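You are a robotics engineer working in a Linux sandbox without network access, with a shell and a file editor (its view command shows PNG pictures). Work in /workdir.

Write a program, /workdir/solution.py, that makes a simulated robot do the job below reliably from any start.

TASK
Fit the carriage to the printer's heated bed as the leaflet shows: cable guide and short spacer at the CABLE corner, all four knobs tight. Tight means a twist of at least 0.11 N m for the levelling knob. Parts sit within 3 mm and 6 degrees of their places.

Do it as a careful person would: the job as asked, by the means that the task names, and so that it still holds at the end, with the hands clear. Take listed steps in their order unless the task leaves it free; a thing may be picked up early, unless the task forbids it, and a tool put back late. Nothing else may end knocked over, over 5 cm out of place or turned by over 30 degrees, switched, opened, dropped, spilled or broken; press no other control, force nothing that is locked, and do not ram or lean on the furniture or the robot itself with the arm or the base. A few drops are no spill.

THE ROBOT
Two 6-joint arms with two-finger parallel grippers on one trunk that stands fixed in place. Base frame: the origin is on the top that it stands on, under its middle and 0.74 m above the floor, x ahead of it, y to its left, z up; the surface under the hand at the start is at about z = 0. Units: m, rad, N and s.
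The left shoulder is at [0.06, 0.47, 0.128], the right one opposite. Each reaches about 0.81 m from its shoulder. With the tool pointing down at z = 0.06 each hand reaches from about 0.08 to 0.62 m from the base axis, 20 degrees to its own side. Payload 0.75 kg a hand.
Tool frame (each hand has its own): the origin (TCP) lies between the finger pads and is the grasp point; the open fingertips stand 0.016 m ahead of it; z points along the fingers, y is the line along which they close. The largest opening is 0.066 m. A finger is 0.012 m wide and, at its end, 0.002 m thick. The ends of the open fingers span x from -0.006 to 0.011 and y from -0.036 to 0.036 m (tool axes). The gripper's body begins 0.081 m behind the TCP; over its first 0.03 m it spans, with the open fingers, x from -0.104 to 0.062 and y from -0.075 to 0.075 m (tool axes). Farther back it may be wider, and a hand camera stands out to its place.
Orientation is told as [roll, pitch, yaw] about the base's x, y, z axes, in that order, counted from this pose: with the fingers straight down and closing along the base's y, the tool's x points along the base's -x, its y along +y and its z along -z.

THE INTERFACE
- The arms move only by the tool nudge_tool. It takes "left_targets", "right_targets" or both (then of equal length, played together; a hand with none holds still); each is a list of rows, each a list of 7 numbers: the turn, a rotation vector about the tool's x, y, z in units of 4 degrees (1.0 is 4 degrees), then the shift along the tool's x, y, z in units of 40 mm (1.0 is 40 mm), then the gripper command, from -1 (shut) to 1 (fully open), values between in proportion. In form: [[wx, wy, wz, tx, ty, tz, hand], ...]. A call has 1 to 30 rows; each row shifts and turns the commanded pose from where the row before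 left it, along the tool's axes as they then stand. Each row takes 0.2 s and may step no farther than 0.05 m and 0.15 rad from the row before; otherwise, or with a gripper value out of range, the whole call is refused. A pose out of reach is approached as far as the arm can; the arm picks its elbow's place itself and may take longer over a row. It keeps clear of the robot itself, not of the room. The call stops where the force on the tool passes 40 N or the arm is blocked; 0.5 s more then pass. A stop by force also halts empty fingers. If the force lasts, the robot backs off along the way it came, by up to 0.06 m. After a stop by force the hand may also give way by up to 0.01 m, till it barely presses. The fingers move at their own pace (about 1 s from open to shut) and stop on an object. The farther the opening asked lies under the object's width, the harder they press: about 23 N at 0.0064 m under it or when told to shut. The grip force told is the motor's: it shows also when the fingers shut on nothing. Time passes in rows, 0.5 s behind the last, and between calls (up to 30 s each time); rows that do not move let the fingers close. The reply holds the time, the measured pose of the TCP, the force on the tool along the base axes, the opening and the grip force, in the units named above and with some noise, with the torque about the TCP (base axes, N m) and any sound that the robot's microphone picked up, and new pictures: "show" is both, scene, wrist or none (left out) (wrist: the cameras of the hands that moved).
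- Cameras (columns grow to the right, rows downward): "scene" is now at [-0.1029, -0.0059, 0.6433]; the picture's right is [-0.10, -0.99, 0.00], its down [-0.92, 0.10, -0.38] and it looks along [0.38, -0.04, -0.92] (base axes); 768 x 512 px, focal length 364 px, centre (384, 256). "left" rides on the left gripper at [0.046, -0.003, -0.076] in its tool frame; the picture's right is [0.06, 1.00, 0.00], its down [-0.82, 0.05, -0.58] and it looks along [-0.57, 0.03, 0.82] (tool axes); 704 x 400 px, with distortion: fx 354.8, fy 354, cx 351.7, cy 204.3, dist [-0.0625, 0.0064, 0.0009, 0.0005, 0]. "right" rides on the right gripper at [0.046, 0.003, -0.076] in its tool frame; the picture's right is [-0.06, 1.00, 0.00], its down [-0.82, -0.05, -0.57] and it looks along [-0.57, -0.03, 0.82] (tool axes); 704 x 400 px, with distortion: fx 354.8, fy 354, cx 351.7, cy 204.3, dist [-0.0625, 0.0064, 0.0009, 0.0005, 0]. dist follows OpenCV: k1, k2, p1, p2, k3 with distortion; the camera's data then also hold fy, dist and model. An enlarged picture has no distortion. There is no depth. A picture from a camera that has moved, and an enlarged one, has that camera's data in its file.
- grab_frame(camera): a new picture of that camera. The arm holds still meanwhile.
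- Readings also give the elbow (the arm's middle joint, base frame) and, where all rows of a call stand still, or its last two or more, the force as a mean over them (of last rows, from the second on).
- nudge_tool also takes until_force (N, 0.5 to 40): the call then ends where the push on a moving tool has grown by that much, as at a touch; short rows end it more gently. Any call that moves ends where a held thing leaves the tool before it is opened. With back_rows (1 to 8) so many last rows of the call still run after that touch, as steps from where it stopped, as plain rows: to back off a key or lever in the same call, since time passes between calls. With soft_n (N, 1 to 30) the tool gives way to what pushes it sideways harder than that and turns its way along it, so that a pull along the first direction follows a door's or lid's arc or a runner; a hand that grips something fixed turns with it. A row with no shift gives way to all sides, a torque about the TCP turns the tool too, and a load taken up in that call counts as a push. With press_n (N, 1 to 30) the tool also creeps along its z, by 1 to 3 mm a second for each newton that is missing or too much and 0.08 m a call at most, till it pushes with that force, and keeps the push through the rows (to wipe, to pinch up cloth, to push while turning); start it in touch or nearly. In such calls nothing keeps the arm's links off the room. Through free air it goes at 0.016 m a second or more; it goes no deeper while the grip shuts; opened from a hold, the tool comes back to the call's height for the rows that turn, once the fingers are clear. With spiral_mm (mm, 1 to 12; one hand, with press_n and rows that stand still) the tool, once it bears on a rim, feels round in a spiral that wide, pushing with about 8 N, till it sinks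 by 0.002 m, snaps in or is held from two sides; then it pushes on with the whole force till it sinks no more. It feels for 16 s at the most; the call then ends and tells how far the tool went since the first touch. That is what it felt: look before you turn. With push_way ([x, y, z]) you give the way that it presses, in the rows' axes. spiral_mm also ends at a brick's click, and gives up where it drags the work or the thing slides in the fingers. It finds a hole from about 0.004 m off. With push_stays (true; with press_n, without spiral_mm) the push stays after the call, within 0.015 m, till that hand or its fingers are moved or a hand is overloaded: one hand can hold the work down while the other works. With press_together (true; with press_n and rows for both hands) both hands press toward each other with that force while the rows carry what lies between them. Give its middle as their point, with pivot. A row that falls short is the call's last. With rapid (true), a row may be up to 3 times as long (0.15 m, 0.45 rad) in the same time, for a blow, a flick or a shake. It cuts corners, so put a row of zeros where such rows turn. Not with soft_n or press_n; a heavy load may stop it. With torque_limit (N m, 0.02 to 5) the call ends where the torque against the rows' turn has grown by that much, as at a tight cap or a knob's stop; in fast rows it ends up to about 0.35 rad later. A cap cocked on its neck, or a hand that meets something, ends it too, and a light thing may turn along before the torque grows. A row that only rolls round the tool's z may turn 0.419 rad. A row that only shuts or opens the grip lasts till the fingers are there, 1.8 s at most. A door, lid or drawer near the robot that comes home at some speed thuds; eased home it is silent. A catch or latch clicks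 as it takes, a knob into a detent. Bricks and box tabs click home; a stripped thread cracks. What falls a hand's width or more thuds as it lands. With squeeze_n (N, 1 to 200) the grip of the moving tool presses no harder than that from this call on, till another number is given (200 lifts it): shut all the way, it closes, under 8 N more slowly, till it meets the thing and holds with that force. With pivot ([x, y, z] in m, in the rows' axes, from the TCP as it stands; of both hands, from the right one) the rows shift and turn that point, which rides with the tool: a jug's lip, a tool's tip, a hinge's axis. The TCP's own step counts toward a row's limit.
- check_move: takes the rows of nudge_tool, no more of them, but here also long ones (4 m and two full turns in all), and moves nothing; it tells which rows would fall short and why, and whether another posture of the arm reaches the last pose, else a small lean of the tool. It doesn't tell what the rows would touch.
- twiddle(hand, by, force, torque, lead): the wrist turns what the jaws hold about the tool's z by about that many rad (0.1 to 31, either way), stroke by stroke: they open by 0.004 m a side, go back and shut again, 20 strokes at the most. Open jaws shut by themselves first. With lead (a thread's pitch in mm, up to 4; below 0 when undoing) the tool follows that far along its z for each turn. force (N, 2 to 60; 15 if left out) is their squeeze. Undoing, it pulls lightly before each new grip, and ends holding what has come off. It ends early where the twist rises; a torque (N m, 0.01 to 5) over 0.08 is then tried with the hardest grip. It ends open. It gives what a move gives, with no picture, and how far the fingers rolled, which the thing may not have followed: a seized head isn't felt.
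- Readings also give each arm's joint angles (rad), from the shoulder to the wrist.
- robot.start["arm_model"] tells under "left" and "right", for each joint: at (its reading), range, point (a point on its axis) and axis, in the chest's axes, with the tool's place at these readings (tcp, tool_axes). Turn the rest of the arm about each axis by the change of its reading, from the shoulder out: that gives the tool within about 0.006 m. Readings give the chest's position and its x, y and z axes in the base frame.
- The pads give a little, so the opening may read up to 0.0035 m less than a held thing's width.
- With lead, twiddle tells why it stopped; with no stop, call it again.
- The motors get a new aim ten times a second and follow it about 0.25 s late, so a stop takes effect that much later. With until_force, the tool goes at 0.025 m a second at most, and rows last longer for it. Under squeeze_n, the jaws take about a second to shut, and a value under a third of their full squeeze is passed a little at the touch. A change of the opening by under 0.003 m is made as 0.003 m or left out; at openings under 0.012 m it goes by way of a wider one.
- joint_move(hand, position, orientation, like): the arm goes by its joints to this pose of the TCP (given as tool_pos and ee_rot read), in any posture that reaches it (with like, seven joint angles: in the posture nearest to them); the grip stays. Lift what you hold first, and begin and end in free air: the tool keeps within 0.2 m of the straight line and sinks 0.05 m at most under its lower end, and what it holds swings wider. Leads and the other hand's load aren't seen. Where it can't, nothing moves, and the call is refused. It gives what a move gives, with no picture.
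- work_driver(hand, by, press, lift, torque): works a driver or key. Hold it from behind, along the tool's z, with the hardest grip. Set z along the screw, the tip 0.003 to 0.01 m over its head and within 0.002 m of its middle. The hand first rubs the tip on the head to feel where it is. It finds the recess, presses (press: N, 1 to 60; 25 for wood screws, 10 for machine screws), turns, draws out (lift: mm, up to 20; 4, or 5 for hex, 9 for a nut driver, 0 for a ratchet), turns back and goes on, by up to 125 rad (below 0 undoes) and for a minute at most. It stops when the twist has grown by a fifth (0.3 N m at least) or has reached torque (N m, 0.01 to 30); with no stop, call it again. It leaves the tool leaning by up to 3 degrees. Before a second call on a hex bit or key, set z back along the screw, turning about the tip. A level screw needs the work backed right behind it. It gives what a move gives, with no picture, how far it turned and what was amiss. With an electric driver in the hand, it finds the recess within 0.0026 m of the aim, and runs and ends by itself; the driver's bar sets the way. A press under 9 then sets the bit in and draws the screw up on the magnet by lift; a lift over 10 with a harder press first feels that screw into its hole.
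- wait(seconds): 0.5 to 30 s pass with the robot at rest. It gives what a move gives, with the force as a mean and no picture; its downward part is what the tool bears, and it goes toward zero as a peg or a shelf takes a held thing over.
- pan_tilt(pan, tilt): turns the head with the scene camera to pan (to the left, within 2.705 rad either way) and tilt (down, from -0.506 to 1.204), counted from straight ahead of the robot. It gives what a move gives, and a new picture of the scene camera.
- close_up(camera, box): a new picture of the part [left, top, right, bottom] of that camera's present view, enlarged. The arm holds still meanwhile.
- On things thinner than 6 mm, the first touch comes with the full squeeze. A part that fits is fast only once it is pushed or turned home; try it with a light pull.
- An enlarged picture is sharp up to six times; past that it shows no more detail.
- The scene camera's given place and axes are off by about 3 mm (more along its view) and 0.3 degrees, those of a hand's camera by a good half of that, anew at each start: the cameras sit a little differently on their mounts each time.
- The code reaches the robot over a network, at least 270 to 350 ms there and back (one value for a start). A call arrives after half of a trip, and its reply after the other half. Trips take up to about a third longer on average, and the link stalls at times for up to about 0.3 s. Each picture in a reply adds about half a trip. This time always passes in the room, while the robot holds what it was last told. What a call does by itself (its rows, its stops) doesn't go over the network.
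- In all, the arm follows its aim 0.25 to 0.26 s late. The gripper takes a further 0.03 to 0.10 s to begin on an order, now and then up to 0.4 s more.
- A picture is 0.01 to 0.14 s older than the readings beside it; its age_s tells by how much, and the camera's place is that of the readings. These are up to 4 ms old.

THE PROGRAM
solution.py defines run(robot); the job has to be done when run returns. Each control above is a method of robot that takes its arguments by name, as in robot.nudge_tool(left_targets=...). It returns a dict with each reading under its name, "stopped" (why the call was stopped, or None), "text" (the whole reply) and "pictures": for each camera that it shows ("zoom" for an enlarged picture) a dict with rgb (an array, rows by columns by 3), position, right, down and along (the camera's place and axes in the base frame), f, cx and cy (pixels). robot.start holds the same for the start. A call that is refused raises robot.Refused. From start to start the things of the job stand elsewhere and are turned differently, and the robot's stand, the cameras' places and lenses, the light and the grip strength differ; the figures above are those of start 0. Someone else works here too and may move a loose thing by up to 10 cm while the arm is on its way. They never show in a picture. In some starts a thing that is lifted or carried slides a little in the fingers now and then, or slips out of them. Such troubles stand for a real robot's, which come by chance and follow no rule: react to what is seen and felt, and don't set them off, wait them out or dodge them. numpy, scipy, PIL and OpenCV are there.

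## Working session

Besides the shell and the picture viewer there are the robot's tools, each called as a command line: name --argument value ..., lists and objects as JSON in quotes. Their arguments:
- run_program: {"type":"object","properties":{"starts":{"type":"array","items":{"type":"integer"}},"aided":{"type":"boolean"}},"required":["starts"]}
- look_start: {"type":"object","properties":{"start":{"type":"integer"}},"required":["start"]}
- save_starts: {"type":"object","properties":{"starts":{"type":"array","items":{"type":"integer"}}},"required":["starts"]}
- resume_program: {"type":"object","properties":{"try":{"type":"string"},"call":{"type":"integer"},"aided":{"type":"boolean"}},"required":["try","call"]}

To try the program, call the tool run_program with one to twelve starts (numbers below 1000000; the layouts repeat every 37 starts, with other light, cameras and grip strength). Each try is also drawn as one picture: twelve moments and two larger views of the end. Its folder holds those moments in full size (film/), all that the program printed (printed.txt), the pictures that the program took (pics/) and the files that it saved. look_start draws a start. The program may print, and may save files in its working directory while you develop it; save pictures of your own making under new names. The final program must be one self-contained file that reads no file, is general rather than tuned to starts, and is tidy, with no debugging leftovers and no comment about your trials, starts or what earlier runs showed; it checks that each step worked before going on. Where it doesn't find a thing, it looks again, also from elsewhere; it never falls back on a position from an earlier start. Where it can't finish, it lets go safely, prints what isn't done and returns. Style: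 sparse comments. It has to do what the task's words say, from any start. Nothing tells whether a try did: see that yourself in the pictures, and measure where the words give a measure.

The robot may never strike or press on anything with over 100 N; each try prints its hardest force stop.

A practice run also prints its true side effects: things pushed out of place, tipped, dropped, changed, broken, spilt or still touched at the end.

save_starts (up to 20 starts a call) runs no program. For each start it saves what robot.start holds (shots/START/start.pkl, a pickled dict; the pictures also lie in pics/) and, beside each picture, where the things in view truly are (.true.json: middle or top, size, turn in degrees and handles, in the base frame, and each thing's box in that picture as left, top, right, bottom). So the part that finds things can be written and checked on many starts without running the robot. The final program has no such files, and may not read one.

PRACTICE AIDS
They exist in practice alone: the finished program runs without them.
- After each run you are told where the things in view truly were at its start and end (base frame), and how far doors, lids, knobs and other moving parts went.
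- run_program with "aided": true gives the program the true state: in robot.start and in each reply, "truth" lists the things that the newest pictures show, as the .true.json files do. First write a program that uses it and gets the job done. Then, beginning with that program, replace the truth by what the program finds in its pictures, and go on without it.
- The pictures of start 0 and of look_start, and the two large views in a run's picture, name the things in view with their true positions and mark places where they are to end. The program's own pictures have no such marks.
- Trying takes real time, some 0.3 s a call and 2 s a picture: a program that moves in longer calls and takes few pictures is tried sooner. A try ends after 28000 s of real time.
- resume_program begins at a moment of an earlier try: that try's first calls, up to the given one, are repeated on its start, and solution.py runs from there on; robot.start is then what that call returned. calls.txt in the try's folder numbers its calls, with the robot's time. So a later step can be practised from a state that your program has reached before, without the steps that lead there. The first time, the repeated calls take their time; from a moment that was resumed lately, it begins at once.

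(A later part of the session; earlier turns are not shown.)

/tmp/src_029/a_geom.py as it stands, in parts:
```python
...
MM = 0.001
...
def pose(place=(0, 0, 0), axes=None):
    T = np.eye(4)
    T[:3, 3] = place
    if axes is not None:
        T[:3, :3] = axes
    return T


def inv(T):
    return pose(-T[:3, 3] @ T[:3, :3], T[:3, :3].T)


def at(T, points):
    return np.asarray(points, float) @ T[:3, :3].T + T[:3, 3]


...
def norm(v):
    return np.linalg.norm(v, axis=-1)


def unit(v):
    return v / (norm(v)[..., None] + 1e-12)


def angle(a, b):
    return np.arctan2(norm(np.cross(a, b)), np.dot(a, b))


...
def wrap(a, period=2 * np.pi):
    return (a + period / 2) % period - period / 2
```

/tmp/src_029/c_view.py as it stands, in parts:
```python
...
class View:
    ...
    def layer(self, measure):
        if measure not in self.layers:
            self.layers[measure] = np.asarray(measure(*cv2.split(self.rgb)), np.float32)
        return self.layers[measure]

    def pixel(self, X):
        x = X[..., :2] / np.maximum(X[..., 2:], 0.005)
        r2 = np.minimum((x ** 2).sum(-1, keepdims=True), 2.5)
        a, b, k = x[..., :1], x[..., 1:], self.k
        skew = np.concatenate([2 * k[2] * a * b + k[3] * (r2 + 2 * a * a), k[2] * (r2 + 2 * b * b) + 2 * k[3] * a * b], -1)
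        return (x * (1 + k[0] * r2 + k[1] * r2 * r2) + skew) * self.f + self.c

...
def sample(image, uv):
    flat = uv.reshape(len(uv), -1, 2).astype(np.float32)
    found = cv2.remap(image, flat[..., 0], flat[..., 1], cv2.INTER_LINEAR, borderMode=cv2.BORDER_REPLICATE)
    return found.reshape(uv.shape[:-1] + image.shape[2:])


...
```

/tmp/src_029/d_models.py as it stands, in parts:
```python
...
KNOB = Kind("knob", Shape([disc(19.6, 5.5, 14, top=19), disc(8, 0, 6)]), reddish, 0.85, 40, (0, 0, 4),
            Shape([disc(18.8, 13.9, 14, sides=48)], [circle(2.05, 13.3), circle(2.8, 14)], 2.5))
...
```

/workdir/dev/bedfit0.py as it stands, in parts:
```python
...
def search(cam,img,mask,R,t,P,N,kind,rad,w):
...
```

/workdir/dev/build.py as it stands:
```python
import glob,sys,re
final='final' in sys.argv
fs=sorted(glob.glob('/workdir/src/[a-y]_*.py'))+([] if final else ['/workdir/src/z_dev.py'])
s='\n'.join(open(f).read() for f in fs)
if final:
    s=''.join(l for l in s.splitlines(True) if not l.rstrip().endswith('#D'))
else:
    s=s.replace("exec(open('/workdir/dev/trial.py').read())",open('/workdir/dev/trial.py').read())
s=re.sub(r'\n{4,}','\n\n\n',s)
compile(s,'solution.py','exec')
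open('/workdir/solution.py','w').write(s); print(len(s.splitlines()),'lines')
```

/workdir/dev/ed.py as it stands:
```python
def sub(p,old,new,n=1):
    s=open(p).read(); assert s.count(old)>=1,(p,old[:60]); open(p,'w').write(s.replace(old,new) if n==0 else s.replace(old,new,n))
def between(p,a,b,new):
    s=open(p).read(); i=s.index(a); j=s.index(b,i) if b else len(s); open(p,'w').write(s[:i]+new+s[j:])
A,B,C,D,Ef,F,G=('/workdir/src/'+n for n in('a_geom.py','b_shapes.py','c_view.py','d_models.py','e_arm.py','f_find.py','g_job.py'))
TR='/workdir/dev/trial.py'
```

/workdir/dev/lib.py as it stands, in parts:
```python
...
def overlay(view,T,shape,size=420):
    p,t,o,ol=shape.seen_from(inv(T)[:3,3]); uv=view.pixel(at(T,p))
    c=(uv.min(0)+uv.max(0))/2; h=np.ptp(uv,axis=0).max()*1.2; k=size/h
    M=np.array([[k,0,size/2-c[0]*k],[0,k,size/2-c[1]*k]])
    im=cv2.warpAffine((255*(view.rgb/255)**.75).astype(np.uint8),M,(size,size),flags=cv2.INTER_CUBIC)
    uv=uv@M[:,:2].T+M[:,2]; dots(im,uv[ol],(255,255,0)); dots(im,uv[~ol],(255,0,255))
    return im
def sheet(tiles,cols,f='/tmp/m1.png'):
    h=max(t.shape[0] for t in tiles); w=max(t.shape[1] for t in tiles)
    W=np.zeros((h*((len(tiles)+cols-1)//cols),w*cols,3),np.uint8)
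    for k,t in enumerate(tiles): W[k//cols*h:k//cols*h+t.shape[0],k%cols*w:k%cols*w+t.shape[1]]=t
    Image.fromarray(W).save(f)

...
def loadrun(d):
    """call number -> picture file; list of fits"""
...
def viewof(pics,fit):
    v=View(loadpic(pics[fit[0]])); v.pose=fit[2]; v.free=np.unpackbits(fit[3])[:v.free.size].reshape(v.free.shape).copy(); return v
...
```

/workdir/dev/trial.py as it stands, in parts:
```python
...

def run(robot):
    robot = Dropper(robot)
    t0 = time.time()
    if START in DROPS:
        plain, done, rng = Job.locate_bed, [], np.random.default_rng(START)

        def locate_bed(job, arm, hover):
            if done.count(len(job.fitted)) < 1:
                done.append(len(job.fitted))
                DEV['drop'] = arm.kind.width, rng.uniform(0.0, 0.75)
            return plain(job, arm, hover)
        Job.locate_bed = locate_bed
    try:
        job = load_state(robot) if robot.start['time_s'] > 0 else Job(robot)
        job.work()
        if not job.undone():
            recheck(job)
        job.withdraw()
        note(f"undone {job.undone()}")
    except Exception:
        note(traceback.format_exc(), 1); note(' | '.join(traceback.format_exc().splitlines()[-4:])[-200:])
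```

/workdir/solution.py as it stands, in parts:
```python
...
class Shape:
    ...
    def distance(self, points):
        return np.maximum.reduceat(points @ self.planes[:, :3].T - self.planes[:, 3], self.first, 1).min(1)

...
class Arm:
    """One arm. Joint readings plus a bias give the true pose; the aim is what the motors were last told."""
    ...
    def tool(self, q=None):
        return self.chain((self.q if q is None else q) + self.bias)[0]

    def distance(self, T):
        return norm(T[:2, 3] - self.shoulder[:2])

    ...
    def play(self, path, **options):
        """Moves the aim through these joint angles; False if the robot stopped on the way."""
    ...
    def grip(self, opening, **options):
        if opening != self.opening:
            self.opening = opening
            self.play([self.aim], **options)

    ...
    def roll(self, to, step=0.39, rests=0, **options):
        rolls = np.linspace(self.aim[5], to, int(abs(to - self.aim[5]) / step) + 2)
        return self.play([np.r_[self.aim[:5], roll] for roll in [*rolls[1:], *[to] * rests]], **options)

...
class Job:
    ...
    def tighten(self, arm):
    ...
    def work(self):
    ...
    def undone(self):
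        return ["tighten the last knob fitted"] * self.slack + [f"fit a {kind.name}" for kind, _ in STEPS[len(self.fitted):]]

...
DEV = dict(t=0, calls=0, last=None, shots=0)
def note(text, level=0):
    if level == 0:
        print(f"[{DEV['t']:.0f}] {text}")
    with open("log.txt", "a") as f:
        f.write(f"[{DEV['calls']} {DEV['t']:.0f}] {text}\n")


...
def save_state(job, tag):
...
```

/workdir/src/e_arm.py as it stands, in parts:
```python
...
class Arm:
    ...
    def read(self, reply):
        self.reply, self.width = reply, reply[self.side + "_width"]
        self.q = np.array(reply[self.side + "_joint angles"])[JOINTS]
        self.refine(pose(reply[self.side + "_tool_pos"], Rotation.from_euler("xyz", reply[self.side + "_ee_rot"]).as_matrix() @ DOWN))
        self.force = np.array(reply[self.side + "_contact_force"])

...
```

```bash
cd /workdir && ls runs | tr '\n' ' ' | cut -c1-1500; echo; grep -l "truth" runs/*/log.txt runs/*/printed.txt 2>/dev/null | head; cat dev/tq.py dev/tg.py | head -60
```

```text
016_start1 016_start10 016_start14 016_start18 016_start19 016_start4 016_start5 016_start9 017_start10 017_start11 017_start19 017_start2 017_start3 017_start4 017_start6 017_start7 017_start8 017_start9 018_start0 018_start12 018_start13 018_start15 018_start16 018_start17 018_start3 018_start37 018_start38 018_start4 018_start42 018_start49 019_start20 019_start21 019_start22 019_start23 019_start24 019_start25 019_start26 019_start40 019_start41 019_start51 019_start75 019_start79 020_start41 021_start41 022_start41 023_start51 024_start112 024_start115 024_start116 024_start43 024_start44 024_start46 024_start48 024_start52 024_start55 024_start57 024_start78 024_start88 025_start125 025_start39 025_start45 025_start47 025_start50 025_start53 025_start54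 025_start56 025_start58 025_start74 025_start77 025_start86 026_start74 027_start74 028_start27 028_start28 028_start29 028_start30 028_start31 028_start32 028_start33 028_start34 028_start35 028_start36 028_start59 028_start60 032_start210 032_start222 032_start224 032_start225 032_start227 032_start233 032_start236 032_start241 032_start242 032_start245 032_start253 032_start31 033_start297 033_start300 033_start302 033_start303 033_start304 033_start305 033_start306 033_start308 033_start309 033_start311 033_start312 033_start313 

import re,sys,glob
for f in sorted(glob.glob(f'/workdir/runs/{sys.argv[1]}*/log.txt')):
    print(f.split('/')[3],end='')
    for l in open(f):
        if ' tighten ' in l and 'stroke' in l:
            w=l.split(); first=float(w[-2]); sg=1 if float(w[-1])>first else -1; tot=0; print('\n  ',w[3][0],f'{abs(float(w[-1])-first):.1f}',end=' ')
        m=re.search(r'rolled to (\S+) rest (\S+) twist (\S+)',l)
        if m: tot+=float(m[1])-first*sg; print(f'{float(m[3])*100:.0f}',end=',') if float(m[3])<0.15 else print(f'[{tot:.1f} {float(m[3])*100:.0f}]',end='')
        m=re.search(r'snug q6 (\S+) lead (\S+) twist (\S+)',l)
        if m: print(f's{float(m[3])*100:.0f}/{m[2]}',end=' ')
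    print()
import sys,re
run,a,b=sys.argv[1],int(sys.argv[2]),int(sys.argv[3])
for l in open(f'/workdir/runs/{run}/log.txt'):
    m=re.match(r'\[(\d+) (\d+)\] (.*)',l)
    if not m or not a<=int(m[2])<=b: continue
    t=re.sub(r'\s+',' ',m[3]).strip()
    if any(k in t for k in('tighten',' tips ',' knob z ','STOPPED','TROUBLE','TEXT','entry','placed')):
        t=re.sub(r'\b0\.(\d)',r'.\1',t).replace(' tips ',' ').replace('in tool ','').replace('knob ','').replace(', ',',')
        print(m[2],t[:int(sys.argv[4]) if len(sys.argv)>4 else 140])
```

```bash
cd /workdir && cat > /tmp/s2.py <<'E'
import re,glob,sys
for f in sys.argv[1:]:
    print(f); seqs=[];cur=[];re_=[]
    for l in open(f'/workdir/runs/{f}/log.txt'):
        m=re.search(r'snug q6 (\S+) lead (\S+) twist (\S+)',l)
        if m: cur.append((float(m[1]),int(m[2]),float(m[3])))
        m=re.search(r'rolled to (\S+) turned (\S+) twist (\S+) w (\S+)',l)
        if m and cur: seqs.append(f"turned {m[2]} w {m[4]} "+' '.join(f"{q-cur[0][0]:.2f}/{ld}:{t:.2f}" for q,ld,t in cur)); cur=[]
        if 'RECHECK' in l: re_.append(l.split('RECHECK')[1].strip())
    for s in seqs: print('   ',s)
    for s in re_: print('    R',s)
E
python3 /tmp/s2.py 033_start297 033_start309 033_start300 033_start313; grep -h "STOPPED" runs/033_start297/log.txt | cut -c1-230 | tail -4
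```

```text
033_start297
    turned 38.7 w 0.0378 0.00/34:0.29 0.05/38:0.31 0.09/40:0.28
    turned 38.8 w 0.0378 0.00/33:0.19 0.05/33:0.17 0.10/37:0.22 0.15/39:0.26
    turned 38.2 w 0.0378 0.00/36:0.25 0.05/33:0.25 0.10/38:0.24
    turned 38.2 w 0.0378 0.00/26:0.17 0.04/34:0.23 0.09/38:0.23
    R left 0.032:0.21 0.064:0.33
    R right 0.029:0.14 0.080:0.10 0.116:0.14 0.145:0.20 0.179:0.33
    R left 0.025:0.18 0.069:0.19 0.106:0.20 0.146:0.20 0.181:0.24
    R right 0.025:0.14 0.063:0.20 0.097:0.30
033_start309
    turned 38.4 w 0.0389 0.00/24:0.04 0.04/35:0.14 0.10/26:0.07 0.14/30:0.19 0.19/29:0.22 0.24/31:0.22 0.29/37:0.27
    turned 38.6 w 0.0378 0.00/34:0.18 0.05/33:0.22 0.10/37:0.23 0.15/31:0.28
    turned 38.2 w 0.0378 0.00/39:0.24 0.04/46:0.30 0.10/42:0.30
    turned 38.5 w 0.0378 0.00/31:0.20 0.05/33:0.21 0.10/35:0.24
    R left 0.045:0.05 0.074:0.15 0.109:0.13 0.148:0.21 0.179:0.35
    R right 0.024:0.13 0.063:0.16 0.100:0.22
    R left 0.024:0.17 0.062:0.19 0.103:0.22 0.140:0.26
    R right 0.021:0.22 0.059:0.22
033_start300
    turned 38.6 w 0.0376 0.00/27:0.13 0.05/27:0.14 0.10/26:0.19 0.15/29:0.19 0.20/28:0.19 0.25/31:0.22 0.30/32:0.21 0.34/33:0.19 0.39/38:0.24
    turned 38.1 w 0.038 0.00/33:0.28 0.06/26:0.17 0.10/35:0.28
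    turned 38.2 w 0.0376 0.00/24:0.20 0.04/28:0.24 0.09/31:0.26
    turned 38.4 w 0.0376 0.00/37:0.22 0.05/34:0.21 0.10/35:0.24
    R left 0.015:0.33
    R right 0.022:0.21 0.062:0.22 0.094:0.35
    R left 0.033:0.17 0.063:0.14 0.103:0.17 0.142:0.17 0.178:0.21 0.222:0.28
    R right 0.024:0.23
033_start313
    turned 38.5 w 0.0377 0.00/29:0.17 0.04/34:0.12 0.10/31:0.17 0.14/35:0.20 0.19/40:0.27
    turned 38.4 w 0.0377 0.00/27:0.19 0.04/33:0.24 0.09/35:0.24
    turned 38.6 w 0.0387 0.00/29:0.12 0.05/25:0.18 0.10/30:0.17 0.14/36:0.27 0.19/39:0.30
    turned 38.5 w 0.0377 0.00/37:0.22 0.05/40:0.24 0.09/45:0.26
    R left 0.015:0.31
    R right 0.017:0.24
    R left 0.017:0.29
    R right 0.019:0.35
[558 1092]    STOPPED stopped in row 6 (right hand): the torque grew by the amount asked; the commanded pose is now the measured one :: lead [  -4.15  -20.71  -17.22    4.4    13.68 3669.25]
[612 1191]    STOPPED stopped in row 6 (left hand): the held thing left the tool; the commanded pose is now the measured one :: lead [134.3  -73.95  56.05  -4.92 -37.02 605.37]
[724 1439]    STOPPED stopped in row 4 (left hand): the torque grew by the amount asked; the commanded pose is now the measured one :: lead [    0.35   -12.48   -14.04    -1.66     4.04 -4191.2 ]
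[858 1716]    STOPPED stopped in row 4 (right hand): the torque grew by the amount asked; the commanded pose is now the measured one :: lead [   1.25  -18.23  -14.38   -1.36    4.26 4183.81]
```

```bash
cd /workdir && cat > /tmp/s3.py <<'E'
exec(open('/workdir/dev/lib.py').read())
import re
END={297:[(.215,.1,-46),(.365,.111,-52),(.376,-.039,105),(.226,-.05,-63)],
300:[(.371,-.14,-58),(.223,.012,36),(.373,.01,-143),(.221,-.138,179)],
302:[(.205,.032,-124),(.348,-.125,37),(.355,.025,93),(.198,-.118,153)],
303:[(.342,-.11,-149),(.342,.04,139),(.192,.04,25),(.192,-.11,158)],
304:[(.15,.084,-173),(.292,-.073,116),(.142,-.066,151),(.3,.076,119)],
305:[(.217,.049,174),(.224,-.101,-130),(.374,-.094,174),(.367,.056,135)],
309:[(.142,.101,93),(.292,.099,141),(.291,-.051,96),(.141,-.049,139)],
312:[(.329,-.11,21),(.191,.05,141),(.18,-.099,173),(.34,.04,120)]}
tiles=[];spec=0;res=[]
for s,ends in END.items():
    pics,fits=loadrun(f'033_start{s}')
    for l in open(f'/workdir/runs/033_start{s}/log.txt'):
        if 'RECHECK' not in l: continue
        call=int(l[1:].split()[0]); f=[f for f in fits if f[0]<call and f[1]=='spot'][-1]
        v=viewof(pics,f); W=v.pose@f[5][1]; T=inv(v.pose)@pose(W[:3,3])
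        a=np.arange(720)*np.pi/360; r=np.arange(17.5,21,0.1)*MM
        P=np.stack([np.outer(r,np.cos(a)),np.outer(r,np.sin(a)),np.full((len(r),720),0.0138)],-1)
        uv=v.pixel(at(T,P)); ok=sample(v.free,uv).min(0)>0
        prof=sample(v.layer(reddish),uv).sum(0)
        away=unit((W[:3,3]-v.pose[:3,3])*[1,1,0]); far=np.cos(a-np.arctan2(away[1],away[0]))>0.2
        from scipy.ndimage import gaussian_filter1d as gf
        w=gf((ok&far)*1.0,8,mode='wrap'); p=(prof-gf(prof,25,mode='wrap'))*w
        Fq=np.fft.fft(p); spec=spec+abs(Fq[:60])
        e=min(ends,key=lambda e:norm(W[:2,3]-e[:2]))
        res.append((s,Fq,e[2],l.split('RECHECK')[1].strip()))
        if len(tiles)<4: tiles.append(overlay(v,f[5][1],KNOB.face,400))
n=8+spec[8:].argmax(); print('flutes',n,np.round(spec[8:40]/spec[n],1))
d=np.array([(-np.angle(F[n])-n*np.radians(y)) for _,F,y,_ in res]); m=np.angle(np.exp(1j*d).mean())
for (s,F,y,l),x in zip(res,d): print(s,f"{np.degrees(wrap(x-m))/n:+.1f} deg  amp {abs(F[n]):.0f} | wrist rolled {np.degrees(float(l.split()[-1].split(':')[0])):.1f} |",l[:70])
sheet(tiles,4)
E
python3 /tmp/s3.py
```

```text
flutes 14 [0.3 0.3 0.3 0.4 0.4 0.7 1.  0.7 0.4 0.4 0.3 0.3 0.3 0.2 0.2 0.2 0.2 0.2 0.2 0.3 0.2 0.2 0.2 0.1 0.1 0.1 0.1 0.1 0.1 0.1 0.1 0.1]
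297 -0.6 deg  amp 164 | wrist rolled 3.7 | left 0.032:0.21 0.064:0.33
297 +0.7 deg  amp 191 | wrist rolled 10.3 | right 0.029:0.14 0.080:0.10 0.116:0.14 0.145:0.20 0.179:0.33
297 +5.5 deg  amp 228 | wrist rolled 10.4 | left 0.025:0.18 0.069:0.19 0.106:0.20 0.146:0.20 0.181:0.24
297 +1.4 deg  amp 198 | wrist rolled 5.6 | right 0.025:0.14 0.063:0.20 0.097:0.30
300 +1.0 deg  amp 187 | wrist rolled 0.9 | left 0.015:0.33
300 -1.1 deg  amp 299 | wrist rolled 5.4 | right 0.022:0.21 0.062:0.22 0.094:0.35
300 +6.1 deg  amp 187 | wrist rolled 12.7 | left 0.033:0.17 0.063:0.14 0.103:0.17 0.142:0.17 0.178:0.21 0.222:0.28
300 -0.2 deg  amp 206 | wrist rolled 1.4 | right 0.024:0.23
302 -2.3 deg  amp 276 | wrist rolled 3.2 | left 0.016:0.21 0.056:0.32
302 -2.1 deg  amp 228 | wrist rolled 7.8 | right 0.023:0.15 0.068:0.10 0.107:0.22 0.137:0.31
302 +3.9 deg  amp 176 | wrist rolled 3.5 | left 0.028:0.20 0.061:0.25
302 -1.5 deg  amp 154 | wrist rolled 1.3 | right 0.022:0.26
303 -1.4 deg  amp 182 | wrist rolled 1.0 | left 0.018:0.30
303 -3.5 deg  amp 235 | wrist rolled 5.2 | right 0.030:0.04 0.058:0.20 0.091:0.32
303 -1.7 deg  amp 176 | wrist rolled 1.1 | left 0.019:0.31
303 +0.0 deg  amp 226 | wrist rolled 1.3 | right 0.022:0.23
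304 -2.7 deg  amp 181 | wrist rolled 5.7 | left 0.037:0.13 0.060:0.19 0.100:0.26
304 -2.4 deg  amp 230 | wrist rolled 0.7 | right 0.012:0.28
304 -0.1 deg  amp 213 | wrist rolled 6.2 | left 0.036:0.17 0.076:0.11 0.109:0.23
304 -1.9 deg  amp 216 | wrist rolled 0.6 | right 0.011:0.35
305 -1.4 deg  amp 181 | wrist rolled 1.3 | left 0.022:0.30
305 -1.4 deg  amp 218 | wrist rolled 0.9 | right 0.016:0.37
305 +5.1 deg  amp 207 | wrist rolled 5.8 | left 0.026:0.19 0.063:0.21 0.102:0.27
305 -1.5 deg  amp 260 | wrist rolled 1.1 | right 0.020:0.25
309 +0.6 deg  amp 199 | wrist rolled 10.3 | left 0.045:0.05 0.074:0.15 0.109:0.13 0.148:0.21 0.179:0.35
309 -1.2 deg  amp 233 | wrist rolled 5.7 | right 0.024:0.13 0.063:0.16 0.100:0.22
309 +2.3 deg  amp 201 | wrist rolled 8.0 | left 0.024:0.17 0.062:0.19 0.103:0.22 0.140:0.26
309 +1.0 deg  amp 229 | wrist rolled 3.4 | right 0.021:0.22 0.059:0.22
312 +1.4 deg  amp 213 | wrist rolled 5.7 | left 0.029:0.19 0.068:0.21 0.099:0.24
312 -3.2 deg  amp 271 | wrist rolled 0.5 | right 0.008:0.39
312 +1.3 deg  amp 163 | wrist rolled 3.6 | left 0.020:0.21 0.063:0.23
312 +7.7 deg  amp 181 | wrist rolled 7.6 | right 0.022:0.14 0.062:0.19 0.102:0.19 0.132:0.35
```

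View /tmp/m1.png

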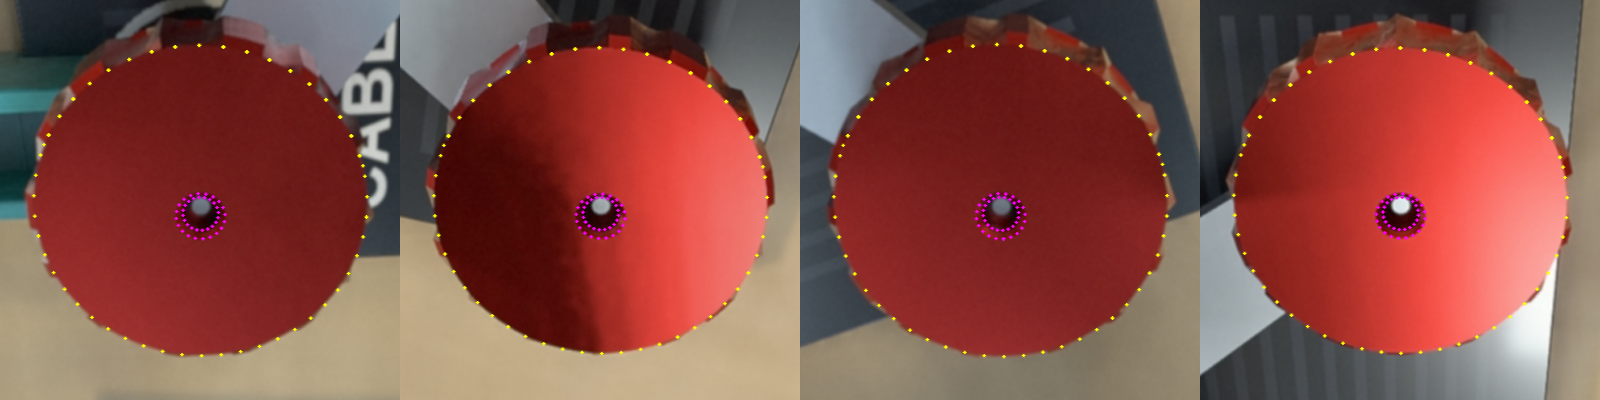

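```bash
cd /workdir && cat >> /tmp/s3.py <<'E'
print()
out=[]
for s in END:
    seqs=[];cur=[]
    for l in open(f'/workdir/runs/033_start{s}/log.txt'):
        m_=re.search(r'stroke miss \[(.*?)\]',l)
        if m_: miss=np.array(m_[1].split(),float)
        m_=re.search(r'snug q6 (\S+) lead (\S+) twist (\S+) idle 0 F \[(.*?)\]',l)
        if m_: cur.append((float(m_[1]),int(m_[2]),float(m_[3]),np.array(m_[4].split(),float)))
        m_=re.search(r'rolled to (\S+) turned (\S+) twist (\S+) w (\S+)',l)
        if m_ and cur: seqs.append(f"T{m_[2]} w{m_[4][3:]} miss{np.round(miss,1)} F{np.round(cur[-1][3]).astype(int)} "+' '.join(f"{t*100:.0f}" for q,ld,t,_ in cur)); cur=[]
    out+=seqs if len(seqs)==4 else ['?']*4
rows=[(np.degrees(wrap(x-m))/n,s,k%4+1,l,o) for k,((s,F,y,l),x,o) in enumerate(zip(res,d,out))]
for r in sorted(rows): print(f"{r[0]:+.1f} {r[1]}#{r[2]} {r[3][0]} {re.sub(' +',' ',r[4])} || "+' '.join(w.split(':')[1][2:] for w in r[3].split()[1:]))
E
python3 /tmp/s3.py | tail -32; grep -h "TEXT" runs/033*/log.txt | sed 's/^[^T]*//' | cut -c1-120 | sort | uniq -c | sort -rn | head -8; sed -n 45,75p src/z_dev.py
```

```text
-3.5 303#2 r T38.8 w378 miss[-0.2 -1.4 0.4] F[1 0 0] 12 9 22 14 14 21 21 22 || 04 20 32
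-3.2 312#2 r T38.5 w377 miss[ 0.2 -0.8 0.4] F[ 2 2 -1] 21 30 29 || 39
-2.7 304#1 l T38.6 w377 miss[-0.1 0.6 0.9] F[-2 3 0] 17 16 19 21 23 || 13 19 26
-2.4 304#2 r T38.4 w38 miss[-0.4 -0.2 -0.9] F[-1 -1 0] 25 16 15 22 28 || 28
-2.3 302#1 l T38.7 w377 miss[-0.2 0.1 0.3] F[-9 14 0] 17 20 17 16 25 22 || 21 32
-2.1 302#2 r T38.6 w377 miss[-0.9 1.3 0.1] F[ 0 -2 1] 13 14 17 18 16 31 || 15 10 22 31
-1.9 304#4 r T38.7 w377 miss[-1.2 -0.2 0.8] F[-3 -4 0] 27 27 28 || 35
-1.7 303#3 l T38.4 w378 miss[-0.8 0.2 0.3] F[0 1 0] 20 23 12 28 || 31
-1.5 302#4 r T38.4 w377 miss[-0.3 -0.1 1.1] F[-3 -4 0] 15 22 30 || 26
-1.5 305#4 r T38.2 w385 miss[-0.5 -0.7 0.5] F[-6 -7 1] 20 25 22 || 25
-1.4 305#1 l T38.5 w377 miss[-1. 0.5 -1.7] F[ 4 -6 5] 12 11 21 20 24 || 30
-1.4 305#2 r T38.4 w377 miss[-0.4 -0.6 0.1] F[ 0 -2 1] 16 23 27 || 37
-1.4 303#1 l T38.4 w378 miss[-0.4 0.5 1.7] F[ 0 -1 0] 14 17 18 30 || 30
-1.2 309#2 r T38.6 w378 miss[0.2 0.2 0.8] F[1 4 2] 18 22 23 28 || 13 16 22
-1.1 300#2 r T38.1 w38 miss[-0.5 -0.1 -0.6] F[1 4 2] 28 17 28 || 21 22 35
-0.6 297#1 l T38.7 w378 miss[-0.9 0.5 1.5] F[ 4 -5 2] 29 31 28 || 21 33
-0.2 300#4 r T38.4 w376 miss[-0.4 -0.2 0.3] F[-3 -5 0] 22 21 24 || 23
-0.1 304#3 l T38.7 w377 miss[ 0.3 0.2 -0.2] F[-1 -1 2] 22 19 31 || 17 11 23
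+0.0 303#4 r T38.5 w378 miss[-0.2 -0.1 -2.1] F[5 5 4] 19 29 19 || 23
+0.6 309#1 l T38.4 w389 miss[-1. 0.3 1.1] F[0 0 1] 4 14 7 19 22 22 27 || 05 15 13 21 35
+0.7 297#2 r T38.8 w378 miss[-0.1 0.4 0.2] F[2 3 3] 19 17 22 26 || 14 10 14 20 33
+1.0 309#4 r T38.5 w378 miss[-0.1 0.7 0.3] F[-1 -1 -1] 20 21 24 || 22 22
+1.0 300#1 l T38.6 w376 miss[-1.3 0.1 1.2] F[-13 19 0] 13 14 19 19 19 22 21 19 24 || 33
+1.3 312#3 l T38.5 w377 miss[-0.8 -0.1 0. ] F[ 1 -4 2] 22 24 25 || 21 23
+1.4 312#1 l T38.7 w388 miss[-0. 0.7 1.4] F[ 2 -4 1] 14 14 13 16 18 24 23 || 19 21 24
+1.4 297#4 r T38.2 w378 miss[-0.3 0.2 0.1] F[0 0 0] 17 23 23 || 14 20 30
+2.3 309#3 l T38.2 w378 miss[-0.5 0.1 -1.2] F[-1 1 0] 24 30 30 || 17 19 22 26
+3.9 302#3 l T38.5 w377 miss[-0.7 -0. 0. ] F[-1 1 1] 23 17 24 || 20 25
+5.1 305#3 l T38.5 w377 miss[-0.5 -0.7 1.3] F[ 2 -5 3] 19 24 26 || 19 21 27
+5.5 297#3 l T38.2 w378 miss[-1. -0.2 -0.3] F[-2 3 1] 25 25 24 || 18 19 20 20 24
+6.1 300#3 l T38.2 w376 miss[-0.4 -0.1 0.2] F[ 2 -8 4] 20 24 26 || 17 14 17 17 21 28
+7.7 312#4 r T38.6 w388 miss[ 1.5 -0.7 0.2] F[-2 -5 0] 16 20 21 25 || 14 19 19 35
class Spy:
    def __init__(self, robot):
        self.real, self.start, self.Refused = robot, robot.start, robot.Refused

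    def __getattr__(self, name):
        def call(**kw):
            r = getattr(self.real, name)(**kw)
            DEV['calls'] += 1
            if 'time_s' in r:
                DEV['t'] = r['time_s']
            DEV['last'] = r
            return r
        return call


def key_of(r):
    return hashlib.md5(repr((START, round(r['time_s']), np.round(r['left_joint angles'], 1).tolist(), np.round(r['right_joint angles'], 1).tolist())).encode()).hexdigest()[:10]


def save_state(job, tag):
    job.robot.wait(seconds=0.5)
    names = {id(v): k for k, v in globals().items() if isinstance(v, (Kind, Shape, type)) and getattr(v, '__module__', None) == __name__}

    class P(pickle.Pickler):
        def persistent_id(self, o):
            return 'robot' if o is job.robot else names.get(id(o))
    for v in [job.scene] + [a.lens for a in job.arms]:
        v.layers = {}
    os.makedirs('/workdir/ckpt', exist_ok=True)
    with open(f"/workdir/ckpt/{START}_{DEV['t']:.1f}.pkl", 'wb') as f:
        P(f).dump((job, DEV['calls']))
```

```bash
cd /workdir && cp dev/trial_main.py dev/trial.py && cat > /tmp/e9.py <<'E'
exec(open('/workdir/dev/ed.py').read())
sub(TR,'''        job.work()
''','''        plain_twist = Arm.twist

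        def twist(arm):
            note(f"     TRUE {truth_at(arm)} tw {plain_twist(arm):.2f} q {arm.q[5] * arm.clockwise:.3f}", 1)
            return plain_twist(arm)
        Arm.twist = twist
        job.work()
        Arm.twist = plain_twist
        if not job.undone():
            recheck(job, 2, 0.36)
            recheck(job, 3, 0.45)
''')
sub(TR,'''def run(robot):''','''def truth_at(arm):
    try:
        truth = DEV['last'].get('truth') or []
        things = truth['things'] if isinstance(truth, dict) else truth
        k = min((t for t in things if 'knob' in t['name']), key=lambda t: norm(np.array(t['centre'][:2]) - arm.tool()[:2, 3]))
        b = [t['yaw'] for t in things if 'heated bed' in t['name']]
        return f"knob {k['yaw']} z {k['centre'][2]} bed {b[0] if b else None}"
    except Exception as e:
        return f"none {e}"


def recheck(job, round_, most):
    def turn_knob(arm, T, held, first, last):
        def show(tag):
            tw, text = arm.twist(), arm.reply['text']
            job.robot.grab_frame(camera=arm.side)
            note(f"PROBE {round_} {arm.side} {tag} q {(arm.q[5] - first) * arm.clockwise:.3f} lead {(arm.aim - arm.q)[5] * arm.clockwise * 1e3:.0f} tw {tw:.2f} w {arm.width} F {np.round(arm.force)} {truth_at(arm)} {'SOUND ' + text if 'crack' in text else ''}", 1)
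            return tw
        arm.roll(first, rests=3)
        show('open')
        arm.grip(0)
        arm.play([arm.aim] * 3)
        show('shut')
        for k in range(13):
            arm.roll(arm.aim[5] + 0.04 * arm.clockwise, rests=3)
            if show('step') > most:
                break
        arm.grip(KNOB.width + 0.012)
        arm.play([arm.aim] * 3)
        show('end')
        return True
    job.turn_knob, job.turned = turn_knob, 100
    for _ in range(4):
        job.fitted.append(job.fitted.pop(6))
        try:
            job.tighten(min(job.arms, key=lambda arm: job.distance(arm, job.fitted[-1][1][:3, 3])))
        except Trouble as e:
            note(f"PROBE trouble {e}", 1)
    del job.turn_knob
    save_state(job, f"round {round_}")


def run(robot):''')
E
python3 /tmp/e9.py; mkdir -p /tmp/ckpt_033 && mv ckpt/* /tmp/ckpt_033/; python3 dev/build.py; python3 -c "import ast;ast.parse(open('/workdir/solution.py').read())"
```

```text
1888 lines
```

run_program --starts '[297,305,309,302]' --aided true

```text
start 297: the program ran to its end; ended at 2144 s after 1140 calls; force stops 0; side effects: none; picture: runs/034_start297/film.png
truly, at the start (base frame, m): heated bed middle [0.305, 0.029, 0.019], turned -85.0 degrees; cable guide middle [0.378, 0.375, 0.014], turned 75.0 degrees; short spacer middle [0.277, 0.366, 0.015], turned -90.0 degrees; long spacer middle [0.277, 0.314, 0.017], turned -90.0 degrees; long spacer middle [0.259, 0.279, 0.017], turned 6.0 degrees; long spacer middle [0.277, 0.21, 0.017], turned -90.0 degrees; bed carriage middle [0.235, -0.251, 0.018], turned -113.0 degrees; levelling knob middle [0.064, 0.321, 0.007], turned 134.0 degrees; levelling knob middle [0.206, 0.326, 0.015], turned 83.0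 degrees; levelling knob middle [0.114, 0.227, 0.007], turned -72.0 degrees; levelling knob middle [0.337, 0.286, 0.015], turned 71.0 degrees; model kit box middle [0.57, -0.43, 0.035], turned -96.0 degrees; spacer board middle [0.277, 0.291, 0.006], turned -90.0 degrees; carriage board middle [0.281, -0.229, 0.004], turned -85.0 degrees
truly, at the end (base frame, m): heated bed middle [0.296, 0.031, 0.019], turned -86.0 degrees; cable guide middle [0.382, 0.111, 0.01], turned -87.0 degrees; short spacer middle [0.367, 0.111, 0.015], turned 122.0 degrees; bed carriage middle [0.296, 0.032, 0.032], turned -86.0 degrees; levelling knob middle [0.366, 0.111, 0.033], turned 50.0 degrees; levelling knob middle [0.226, -0.048, 0.033], turned -34.0 degrees; levelling knob middle [0.216, 0.101, 0.033], turned -104.0 degrees; levelling knob middle [0.376, -0.039, 0.033], turned 171.0 degrees; spacer board middle [0.277, 0.291, 0.006], turned -90.0 degrees; carriage board middle [0.281, -0.229, 0.004], turned -85.0 degrees; model kit box middle [0.57, -0.43, 0.035], turned -96.0 degrees
[583] Looking again: the knob is not where it was seen.
[627] Looking again: the knob is not in the fingers.
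[2144] undone []

start 305: the program ran to its end; ended at 2191 s after 1167 calls; force stops 1, the hardest at 40 N; side effects: none; picture: runs/034_start305/film.png
truly, at the start (base frame, m): heated bed middle [0.308, -0.026, 0.019], turned -88.0 degrees; cable guide middle [0.378, 0.28, 0.016], turned 138.0 degrees; short spacer middle [0.28, 0.29, 0.015], turned -90.0 degrees; long spacer middle [0.28, 0.238, 0.017], turned -90.0 degrees; long spacer middle [0.28, 0.203, 0.017], turned 108.0 degrees; long spacer middle [0.248, 0.164, 0.017], turned -178.0 degrees; bed carriage middle [0.311, -0.334, 0.018], turned 17.0 degrees; levelling knob middle [0.097, 0.25, 0.007], turned -173.0 degrees; levelling knob middle [0.167, 0.218, 0.008], turned 66.0 degrees; levelling knob middle [0.091, 0.151, 0.007], turned 22.0 degrees; levelling knob middle [0.342, 0.17, 0.015], turned -90.0 degrees; spacer board middle [0.28, 0.215, 0.006], turned -90.0 degrees; leaflet middle [0.56, 0.027, 0.133], turned -86.0 degrees; carriage board middle [0.259, -0.308, 0.004], turned -79.0 degrees
truly, at the end (base frame, m): heated bed middle [0.295, -0.021, 0.019], turned -89.0 degrees; bed carriage middle [0.294, -0.02, 0.032], turned -89.0 degrees; levelling knob middle [0.218, 0.053, 0.033], turned 148.0 degrees; levelling knob middle [0.221, -0.097, 0.033], turned 43.0 degrees; levelling knob middle [0.371, -0.095, 0.033], turned 150.0 degrees; levelling knob middle [0.368, 0.055, 0.033], turned 121.0 degrees; carriage board middle [0.259, -0.308, 0.004], turned -79.0 degrees; spacer board middle [0.28, 0.215, 0.006], turned -90.0 degrees; model kit box middle [0.57, -0.48, 0.035], turned -96.0 degrees
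[178] Looking again: the short spacer has shifted in the fingers.
[751] Looking again: the fingers don't get round the knob.
[2190] undone []

start 309: the program ran to its end; ended at 2033 s after 1069 calls; force stops 0; side effects: none; picture: runs/034_start309/film.png
truly, at the start (base frame, m): heated bed middle [0.226, 0.023, 0.019], turned -90.0 degrees; cable guide middle [0.284, 0.317, 0.018], turned 116.0 degrees; short spacer middle [0.208, 0.358, 0.015], turned -152.0 degrees; long spacer middle [0.23, 0.288, 0.017], turned -90.0 degrees; long spacer middle [0.23, 0.236, 0.017], turned -90.0 degrees; long spacer middle [0.231, 0.156, 0.017], turned 140.0 degrees; bed carriage middle [0.246, -0.196, 0.018], turned 95.0 degrees; levelling knob middle [-0.001, 0.315, 0.007], turned 100.0 degrees; levelling knob middle [0.165, 0.265, 0.015], turned -90.0 degrees; levelling knob middle [0.032, 0.18, 0.007], turned 110.0 degrees; levelling knob middle [0.292, 0.22, 0.015], turned -90.0 degrees; model kit box middle [0.52, -0.43, 0.035], turned -96.0 degrees; spacer board middle [0.23, 0.265, 0.006], turned -90.0 degrees; carriage board middle [0.224, -0.206, 0.004], turned -94.0 degrees; leaflet middle [0.475, 0.013, 0.133], turned -96.0 degrees
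truly, at the end (base frame, m): heated bed middle [0.213, 0.025, 0.019], turned -91.0 degrees; cable guide middle [0.305, 0.098, 0.01], turned -91.0 degrees; short spacer middle [0.29, 0.099, 0.015], turned 91.0 degrees; bed carriage middle [0.213, 0.025, 0.032], turned 89.0 degrees; levelling knob middle [0.14, 0.101, 0.033], turned 78.0 degrees; levelling knob middle [0.29, 0.098, 0.033], turned 130.0 degrees; levelling knob middle [0.287, -0.052, 0.033], turned 88.0 degrees; levelling knob middle [0.137, -0.049, 0.033], turned 123.0 degrees; spacer board middle [0.23, 0.265, 0.006], turned -90.0 degrees; model kit box middle [0.52, -0.43, 0.035], turned -96.0 degrees; carriage board middle [0.224, -0.206, 0.004], turned -94.0 degrees
[2032] undone []

start 302: the program ran to its end; ended at 2024 s after 1099 calls; force stops 0; side effects: none; picture: runs/034_start302/film.png
truly, at the start (base frame, m): heated bed middle [0.284, -0.047, 0.019], turned -92.0 degrees; cable guide middle [0.352, 0.306, 0.016], turned 5.0 degrees; short spacer middle [0.302, 0.315, 0.015], turned 77.0 degrees; long spacer middle [0.274, 0.247, 0.017], turned -89.0 degrees; long spacer middle [0.253, 0.184, 0.017], turned -89.0 degrees; long spacer middle [0.287, 0.122, 0.017], turned -160.0 degrees; bed carriage middle [0.294, -0.294, 0.018], turned -104.0 degrees; levelling knob middle [0.207, 0.297, 0.015], turned -89.0 degrees; levelling knob middle [0.116, 0.217, 0.007], turned 8.0 degrees; levelling knob middle [0.224, 0.121, 0.015], turned -136.0 degrees; levelling knob middle [0.337, 0.18, 0.015], turned -89.0 degrees; spacer board middle [0.274, 0.224, 0.006], turned -89.0 degrees; leaflet middle [0.566, 0.005, 0.133], turned -92.0 degrees; carriage board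 middle [0.256, -0.296, 0.004], turned -98.0 degrees
truly, at the end (base frame, m): heated bed middle [0.278, -0.046, 0.019], turned -92.0 degrees; short spacer middle [0.356, 0.026, 0.015], turned -27.0 degrees; bed carriage middle [0.277, -0.046, 0.032], turned -92.0 degrees; levelling knob middle [0.206, 0.031, 0.033], turned -163.0 degrees; levelling knob middle [0.35, -0.124, 0.033], turned 32.0 degrees; levelling knob middle [0.356, 0.026, 0.033], turned 86.0 degrees; levelling knob middle [0.2, -0.118, 0.033], turned 140.0 degrees; carriage board middle [0.256, -0.296, 0.004], turned -98.0 degrees; spacer board middle [0.274, 0.224, 0.006], turned -89.0 degrees; model kit box middle [0.57, -0.48, 0.035], turned -96.0 degrees
[132] Looking again: the short spacer is not where it was seen.
[2024] undone []
```

```bash
cd /workdir && cat > /tmp/s4.py <<'E'
import re,glob,numpy as np
for f in sorted(glob.glob('/workdir/runs/034_*/log.txt')):
    print(f.split('/')[3]); line='';k0=None; first=[];cur=[]
    for l in open(f):
        m=re.search(r'snug q6 (\S+) lead (\S+) twist (\S+)',l)
        if m: cur.append(f"{float(m[3])*100:.0f}")
        if 'rolled to' in l and cur: print('  first',' '.join(cur)); cur=[]
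        m=re.search(r'PROBE (\d) (\w+) (\w+) q (\S+) lead (\S+) tw (\S+) w (\S+) F .*? knob (\S+) z \S+ bed (\S+)(.*)',l)
        if m:
            rel=float(m[8])-(float(m[9]) if m[9]!='None' else 0)
            if m[3]=='open': k0=rel; b0=m[9]; line=f"  R{m[1]}{m[2][0]}"
            else:
                d=(k0-rel+180)%360-180
                line+=f" {float(m[6])*100:.0f}({d:.0f})"
            if 'SOUND' in m[10]: line+='CRACK'
            if m[3]=='end': print(line,'bed',b0,m[9])
        elif 'PROBE' in l: print(l[:150])
E
python3 /tmp/s4.py; ls -l --time-style=full-iso runs/034_*/log.txt | awk '{print $7,$9}'; nproc; uptime
```

```text
034_start297
  first 23 24 23
  first 17 19 19 19 25
  first 26 31 32
  first 14 26 27
  R2l -3(0) 15(0) 21(1) 15(1) 12(1) 31(1) 35(2) 41(3) 4(4) bed -86.0 -86.0
  R2r 2(0) 5(0) 18(0) 30(1) 41(2) 5(2) bed -86.0 -86.0
  R2l -3(0) 24(1) 37(3) 1(3) bed -86.0 -86.0
  R2r 0(0) 23(1) 7(1) 14(1) 20(1) 23(2) 29(3) 32(4) 35(6) 35(8) 35(9) 37(11) 5(11) bed -86.0 -86.0
  R3l -2(-1) 25(0) 26(0) 22(1) 21(1) 7(1) 21(1) 26(1) 38(2) 44(4) 42(6) 48(8) 2(8) bed -86.0 -86.0
  R3r -5(0) 9(0) 16(0) 26(0) 29(1) 37(1) 49(3) 9(3) bed -86.0 -86.0
  R3l -9(0) 30(0) 28(2) 34(4) 43(6) 50(8) -0(8) bed -86.0 -86.0
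  R3r 6(0) 34(1) 36(3) 40(5) 44(7) 53(8) 4(8) bed -86.0 -86.0
034_start302
  first 12 13 23 18 21 21 26
  first 15 17 18 18 25 34
  first 26 26 28
  first 12 21 30 21
  R2l -4(1) 14(1) 18(1) 29(2) 37(3) -2(3) bed -93.0 -92.0
  R2r 2(0) 37(0) 1(1) bed -92.0 -92.0
  R2l 3(0) 22(1) 23(3) 21(3) 18(4) 14(4) -1(4) 14(4) 25(5) 28(6) 28(8) 30(10) 35(11) 35(13) 2(13) bed -92.0 -93.0
  R2r -8(1) 21(1) 16(1) -0(1) 22(1) 30(2) 27(4) 28(6) 37(7) 6(7) bed -93.0 -92.0
  R3l -10(-1) 7(-1) 17(-1) 26(0) 33(1) 41(2) 45(4) 5(4) bed -92.0 -92.0
  R3r 5(0) 46(1) 11(1) bed -92.0 -92.0
  R3l 4(0) 36(1) 42(3) 37(5) 49(7) 1(7) bed -92.0 -92.0
  R3r 0(0) 29(0) 27(1) 19(1) 24(2) 14(2) -11(2) 14(2) 21(2) 36(3) 45(4) -1(5) bed -92.0 -92.0
034_start305
  first 11 17 16 14 15 16 19 23 22
  first 10 11 16 16 17 30
  first 20 19 23 34
  first 16 30 31
  R2l 3(1) 37(2) 0(1) bed -89.0 -89.0
  R2r 1(0) 35(1) 39(3) 6(3) bed -89.0 -89.0
  R2l 0(-1) 24(1) 25(3) 28(5) 32(6) 28(9) 32(10) 34(13) 44(14) -2(14) bed -89.0 -89.0
  R2r -1(0) 21(0) 27(0) 30(2) 30(4) 33(6) 33(8) 35(10) 41(12) 7(12) bed -89.0 -89.0
  R3l 4(1) 28(2) 38(4) 42(6) 44(8) 48(10) 1(11) bed -89.0 -88.0
  R3r 4(0) 38(0) 44(3) 36(5) 48(6) 0(7) bed -88.0 -89.0
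  R3l 3(1) 39(2) 35(3) 31(3) 29(4) 10(4) 18(4) 23(4) 27(4) 31(5) 41(5) 41(6) 42(7) 53(8) -3(9) bed -89.0 -89.0
  R3r 1(0) 36(0) 36(1) 39(2) 34(3) 28(3) 25(3) 16(4) 6(4) 19(4) 35(4) 45(5) 51(6) 2(7) bed -89.0 -89.0
034_start309
  first 4 8 18 12 20 22 11 25 16 29
  first 23 27 28
  first 34 41
  first 24 33 28
  R2l 2(0) 37(0) 4(0) bed -91.0 -91.0
  R2r -2(0) 24(1) 22(1) 21(2) 13(2) 4(2) 24(2) 25(3) 40(3) -1(4) bed -91.0 -91.0
  R2l -1(0) 23(1) 25(1) 18(2) 7(2) 15(2) 16(2) 22(3) 29(4) 43(5) 2(5) bed -91.0 -91.0
  R2r 3(0) 26(1) 29(4) 33(6) 33(8) 36(10) 7(10) bed -91.0 -91.0
  R3l -3(-1) 25(0) 33(1) 32(1) 22(1) 3(1) 19(2) 23(2) 19(2) 34(3) 38(3) 49(5) -3(5) bed -91.0 -91.0
  R3r -5(0) 40(0) 41(1) 27(1) 38(2) 23(2) 4(3) 9(3) 13(3) 39(3) 31(4) 43(5) 51(6) 1(6) bed -91.0 -91.0
  R3l 3(0) 36(1) 34(3) 48(4) 1(5) bed -91.0 -91.0
  R3r 1(0) 37(1) 42(2) 43(4) 46(6) 9(6) bed -91.0 -91.0
11:18:10.303525492 runs/034_start297/log.txt
11:13:51.955536529 runs/034_start302/log.txt
11:20:14.827520172 runs/034_start305/log.txt
11:14:44.157506848 runs/034_start309/log.txt
2
 11:23:32 up 21:01,  0 users,  load average: 0.93, 0.43, 0.21
```

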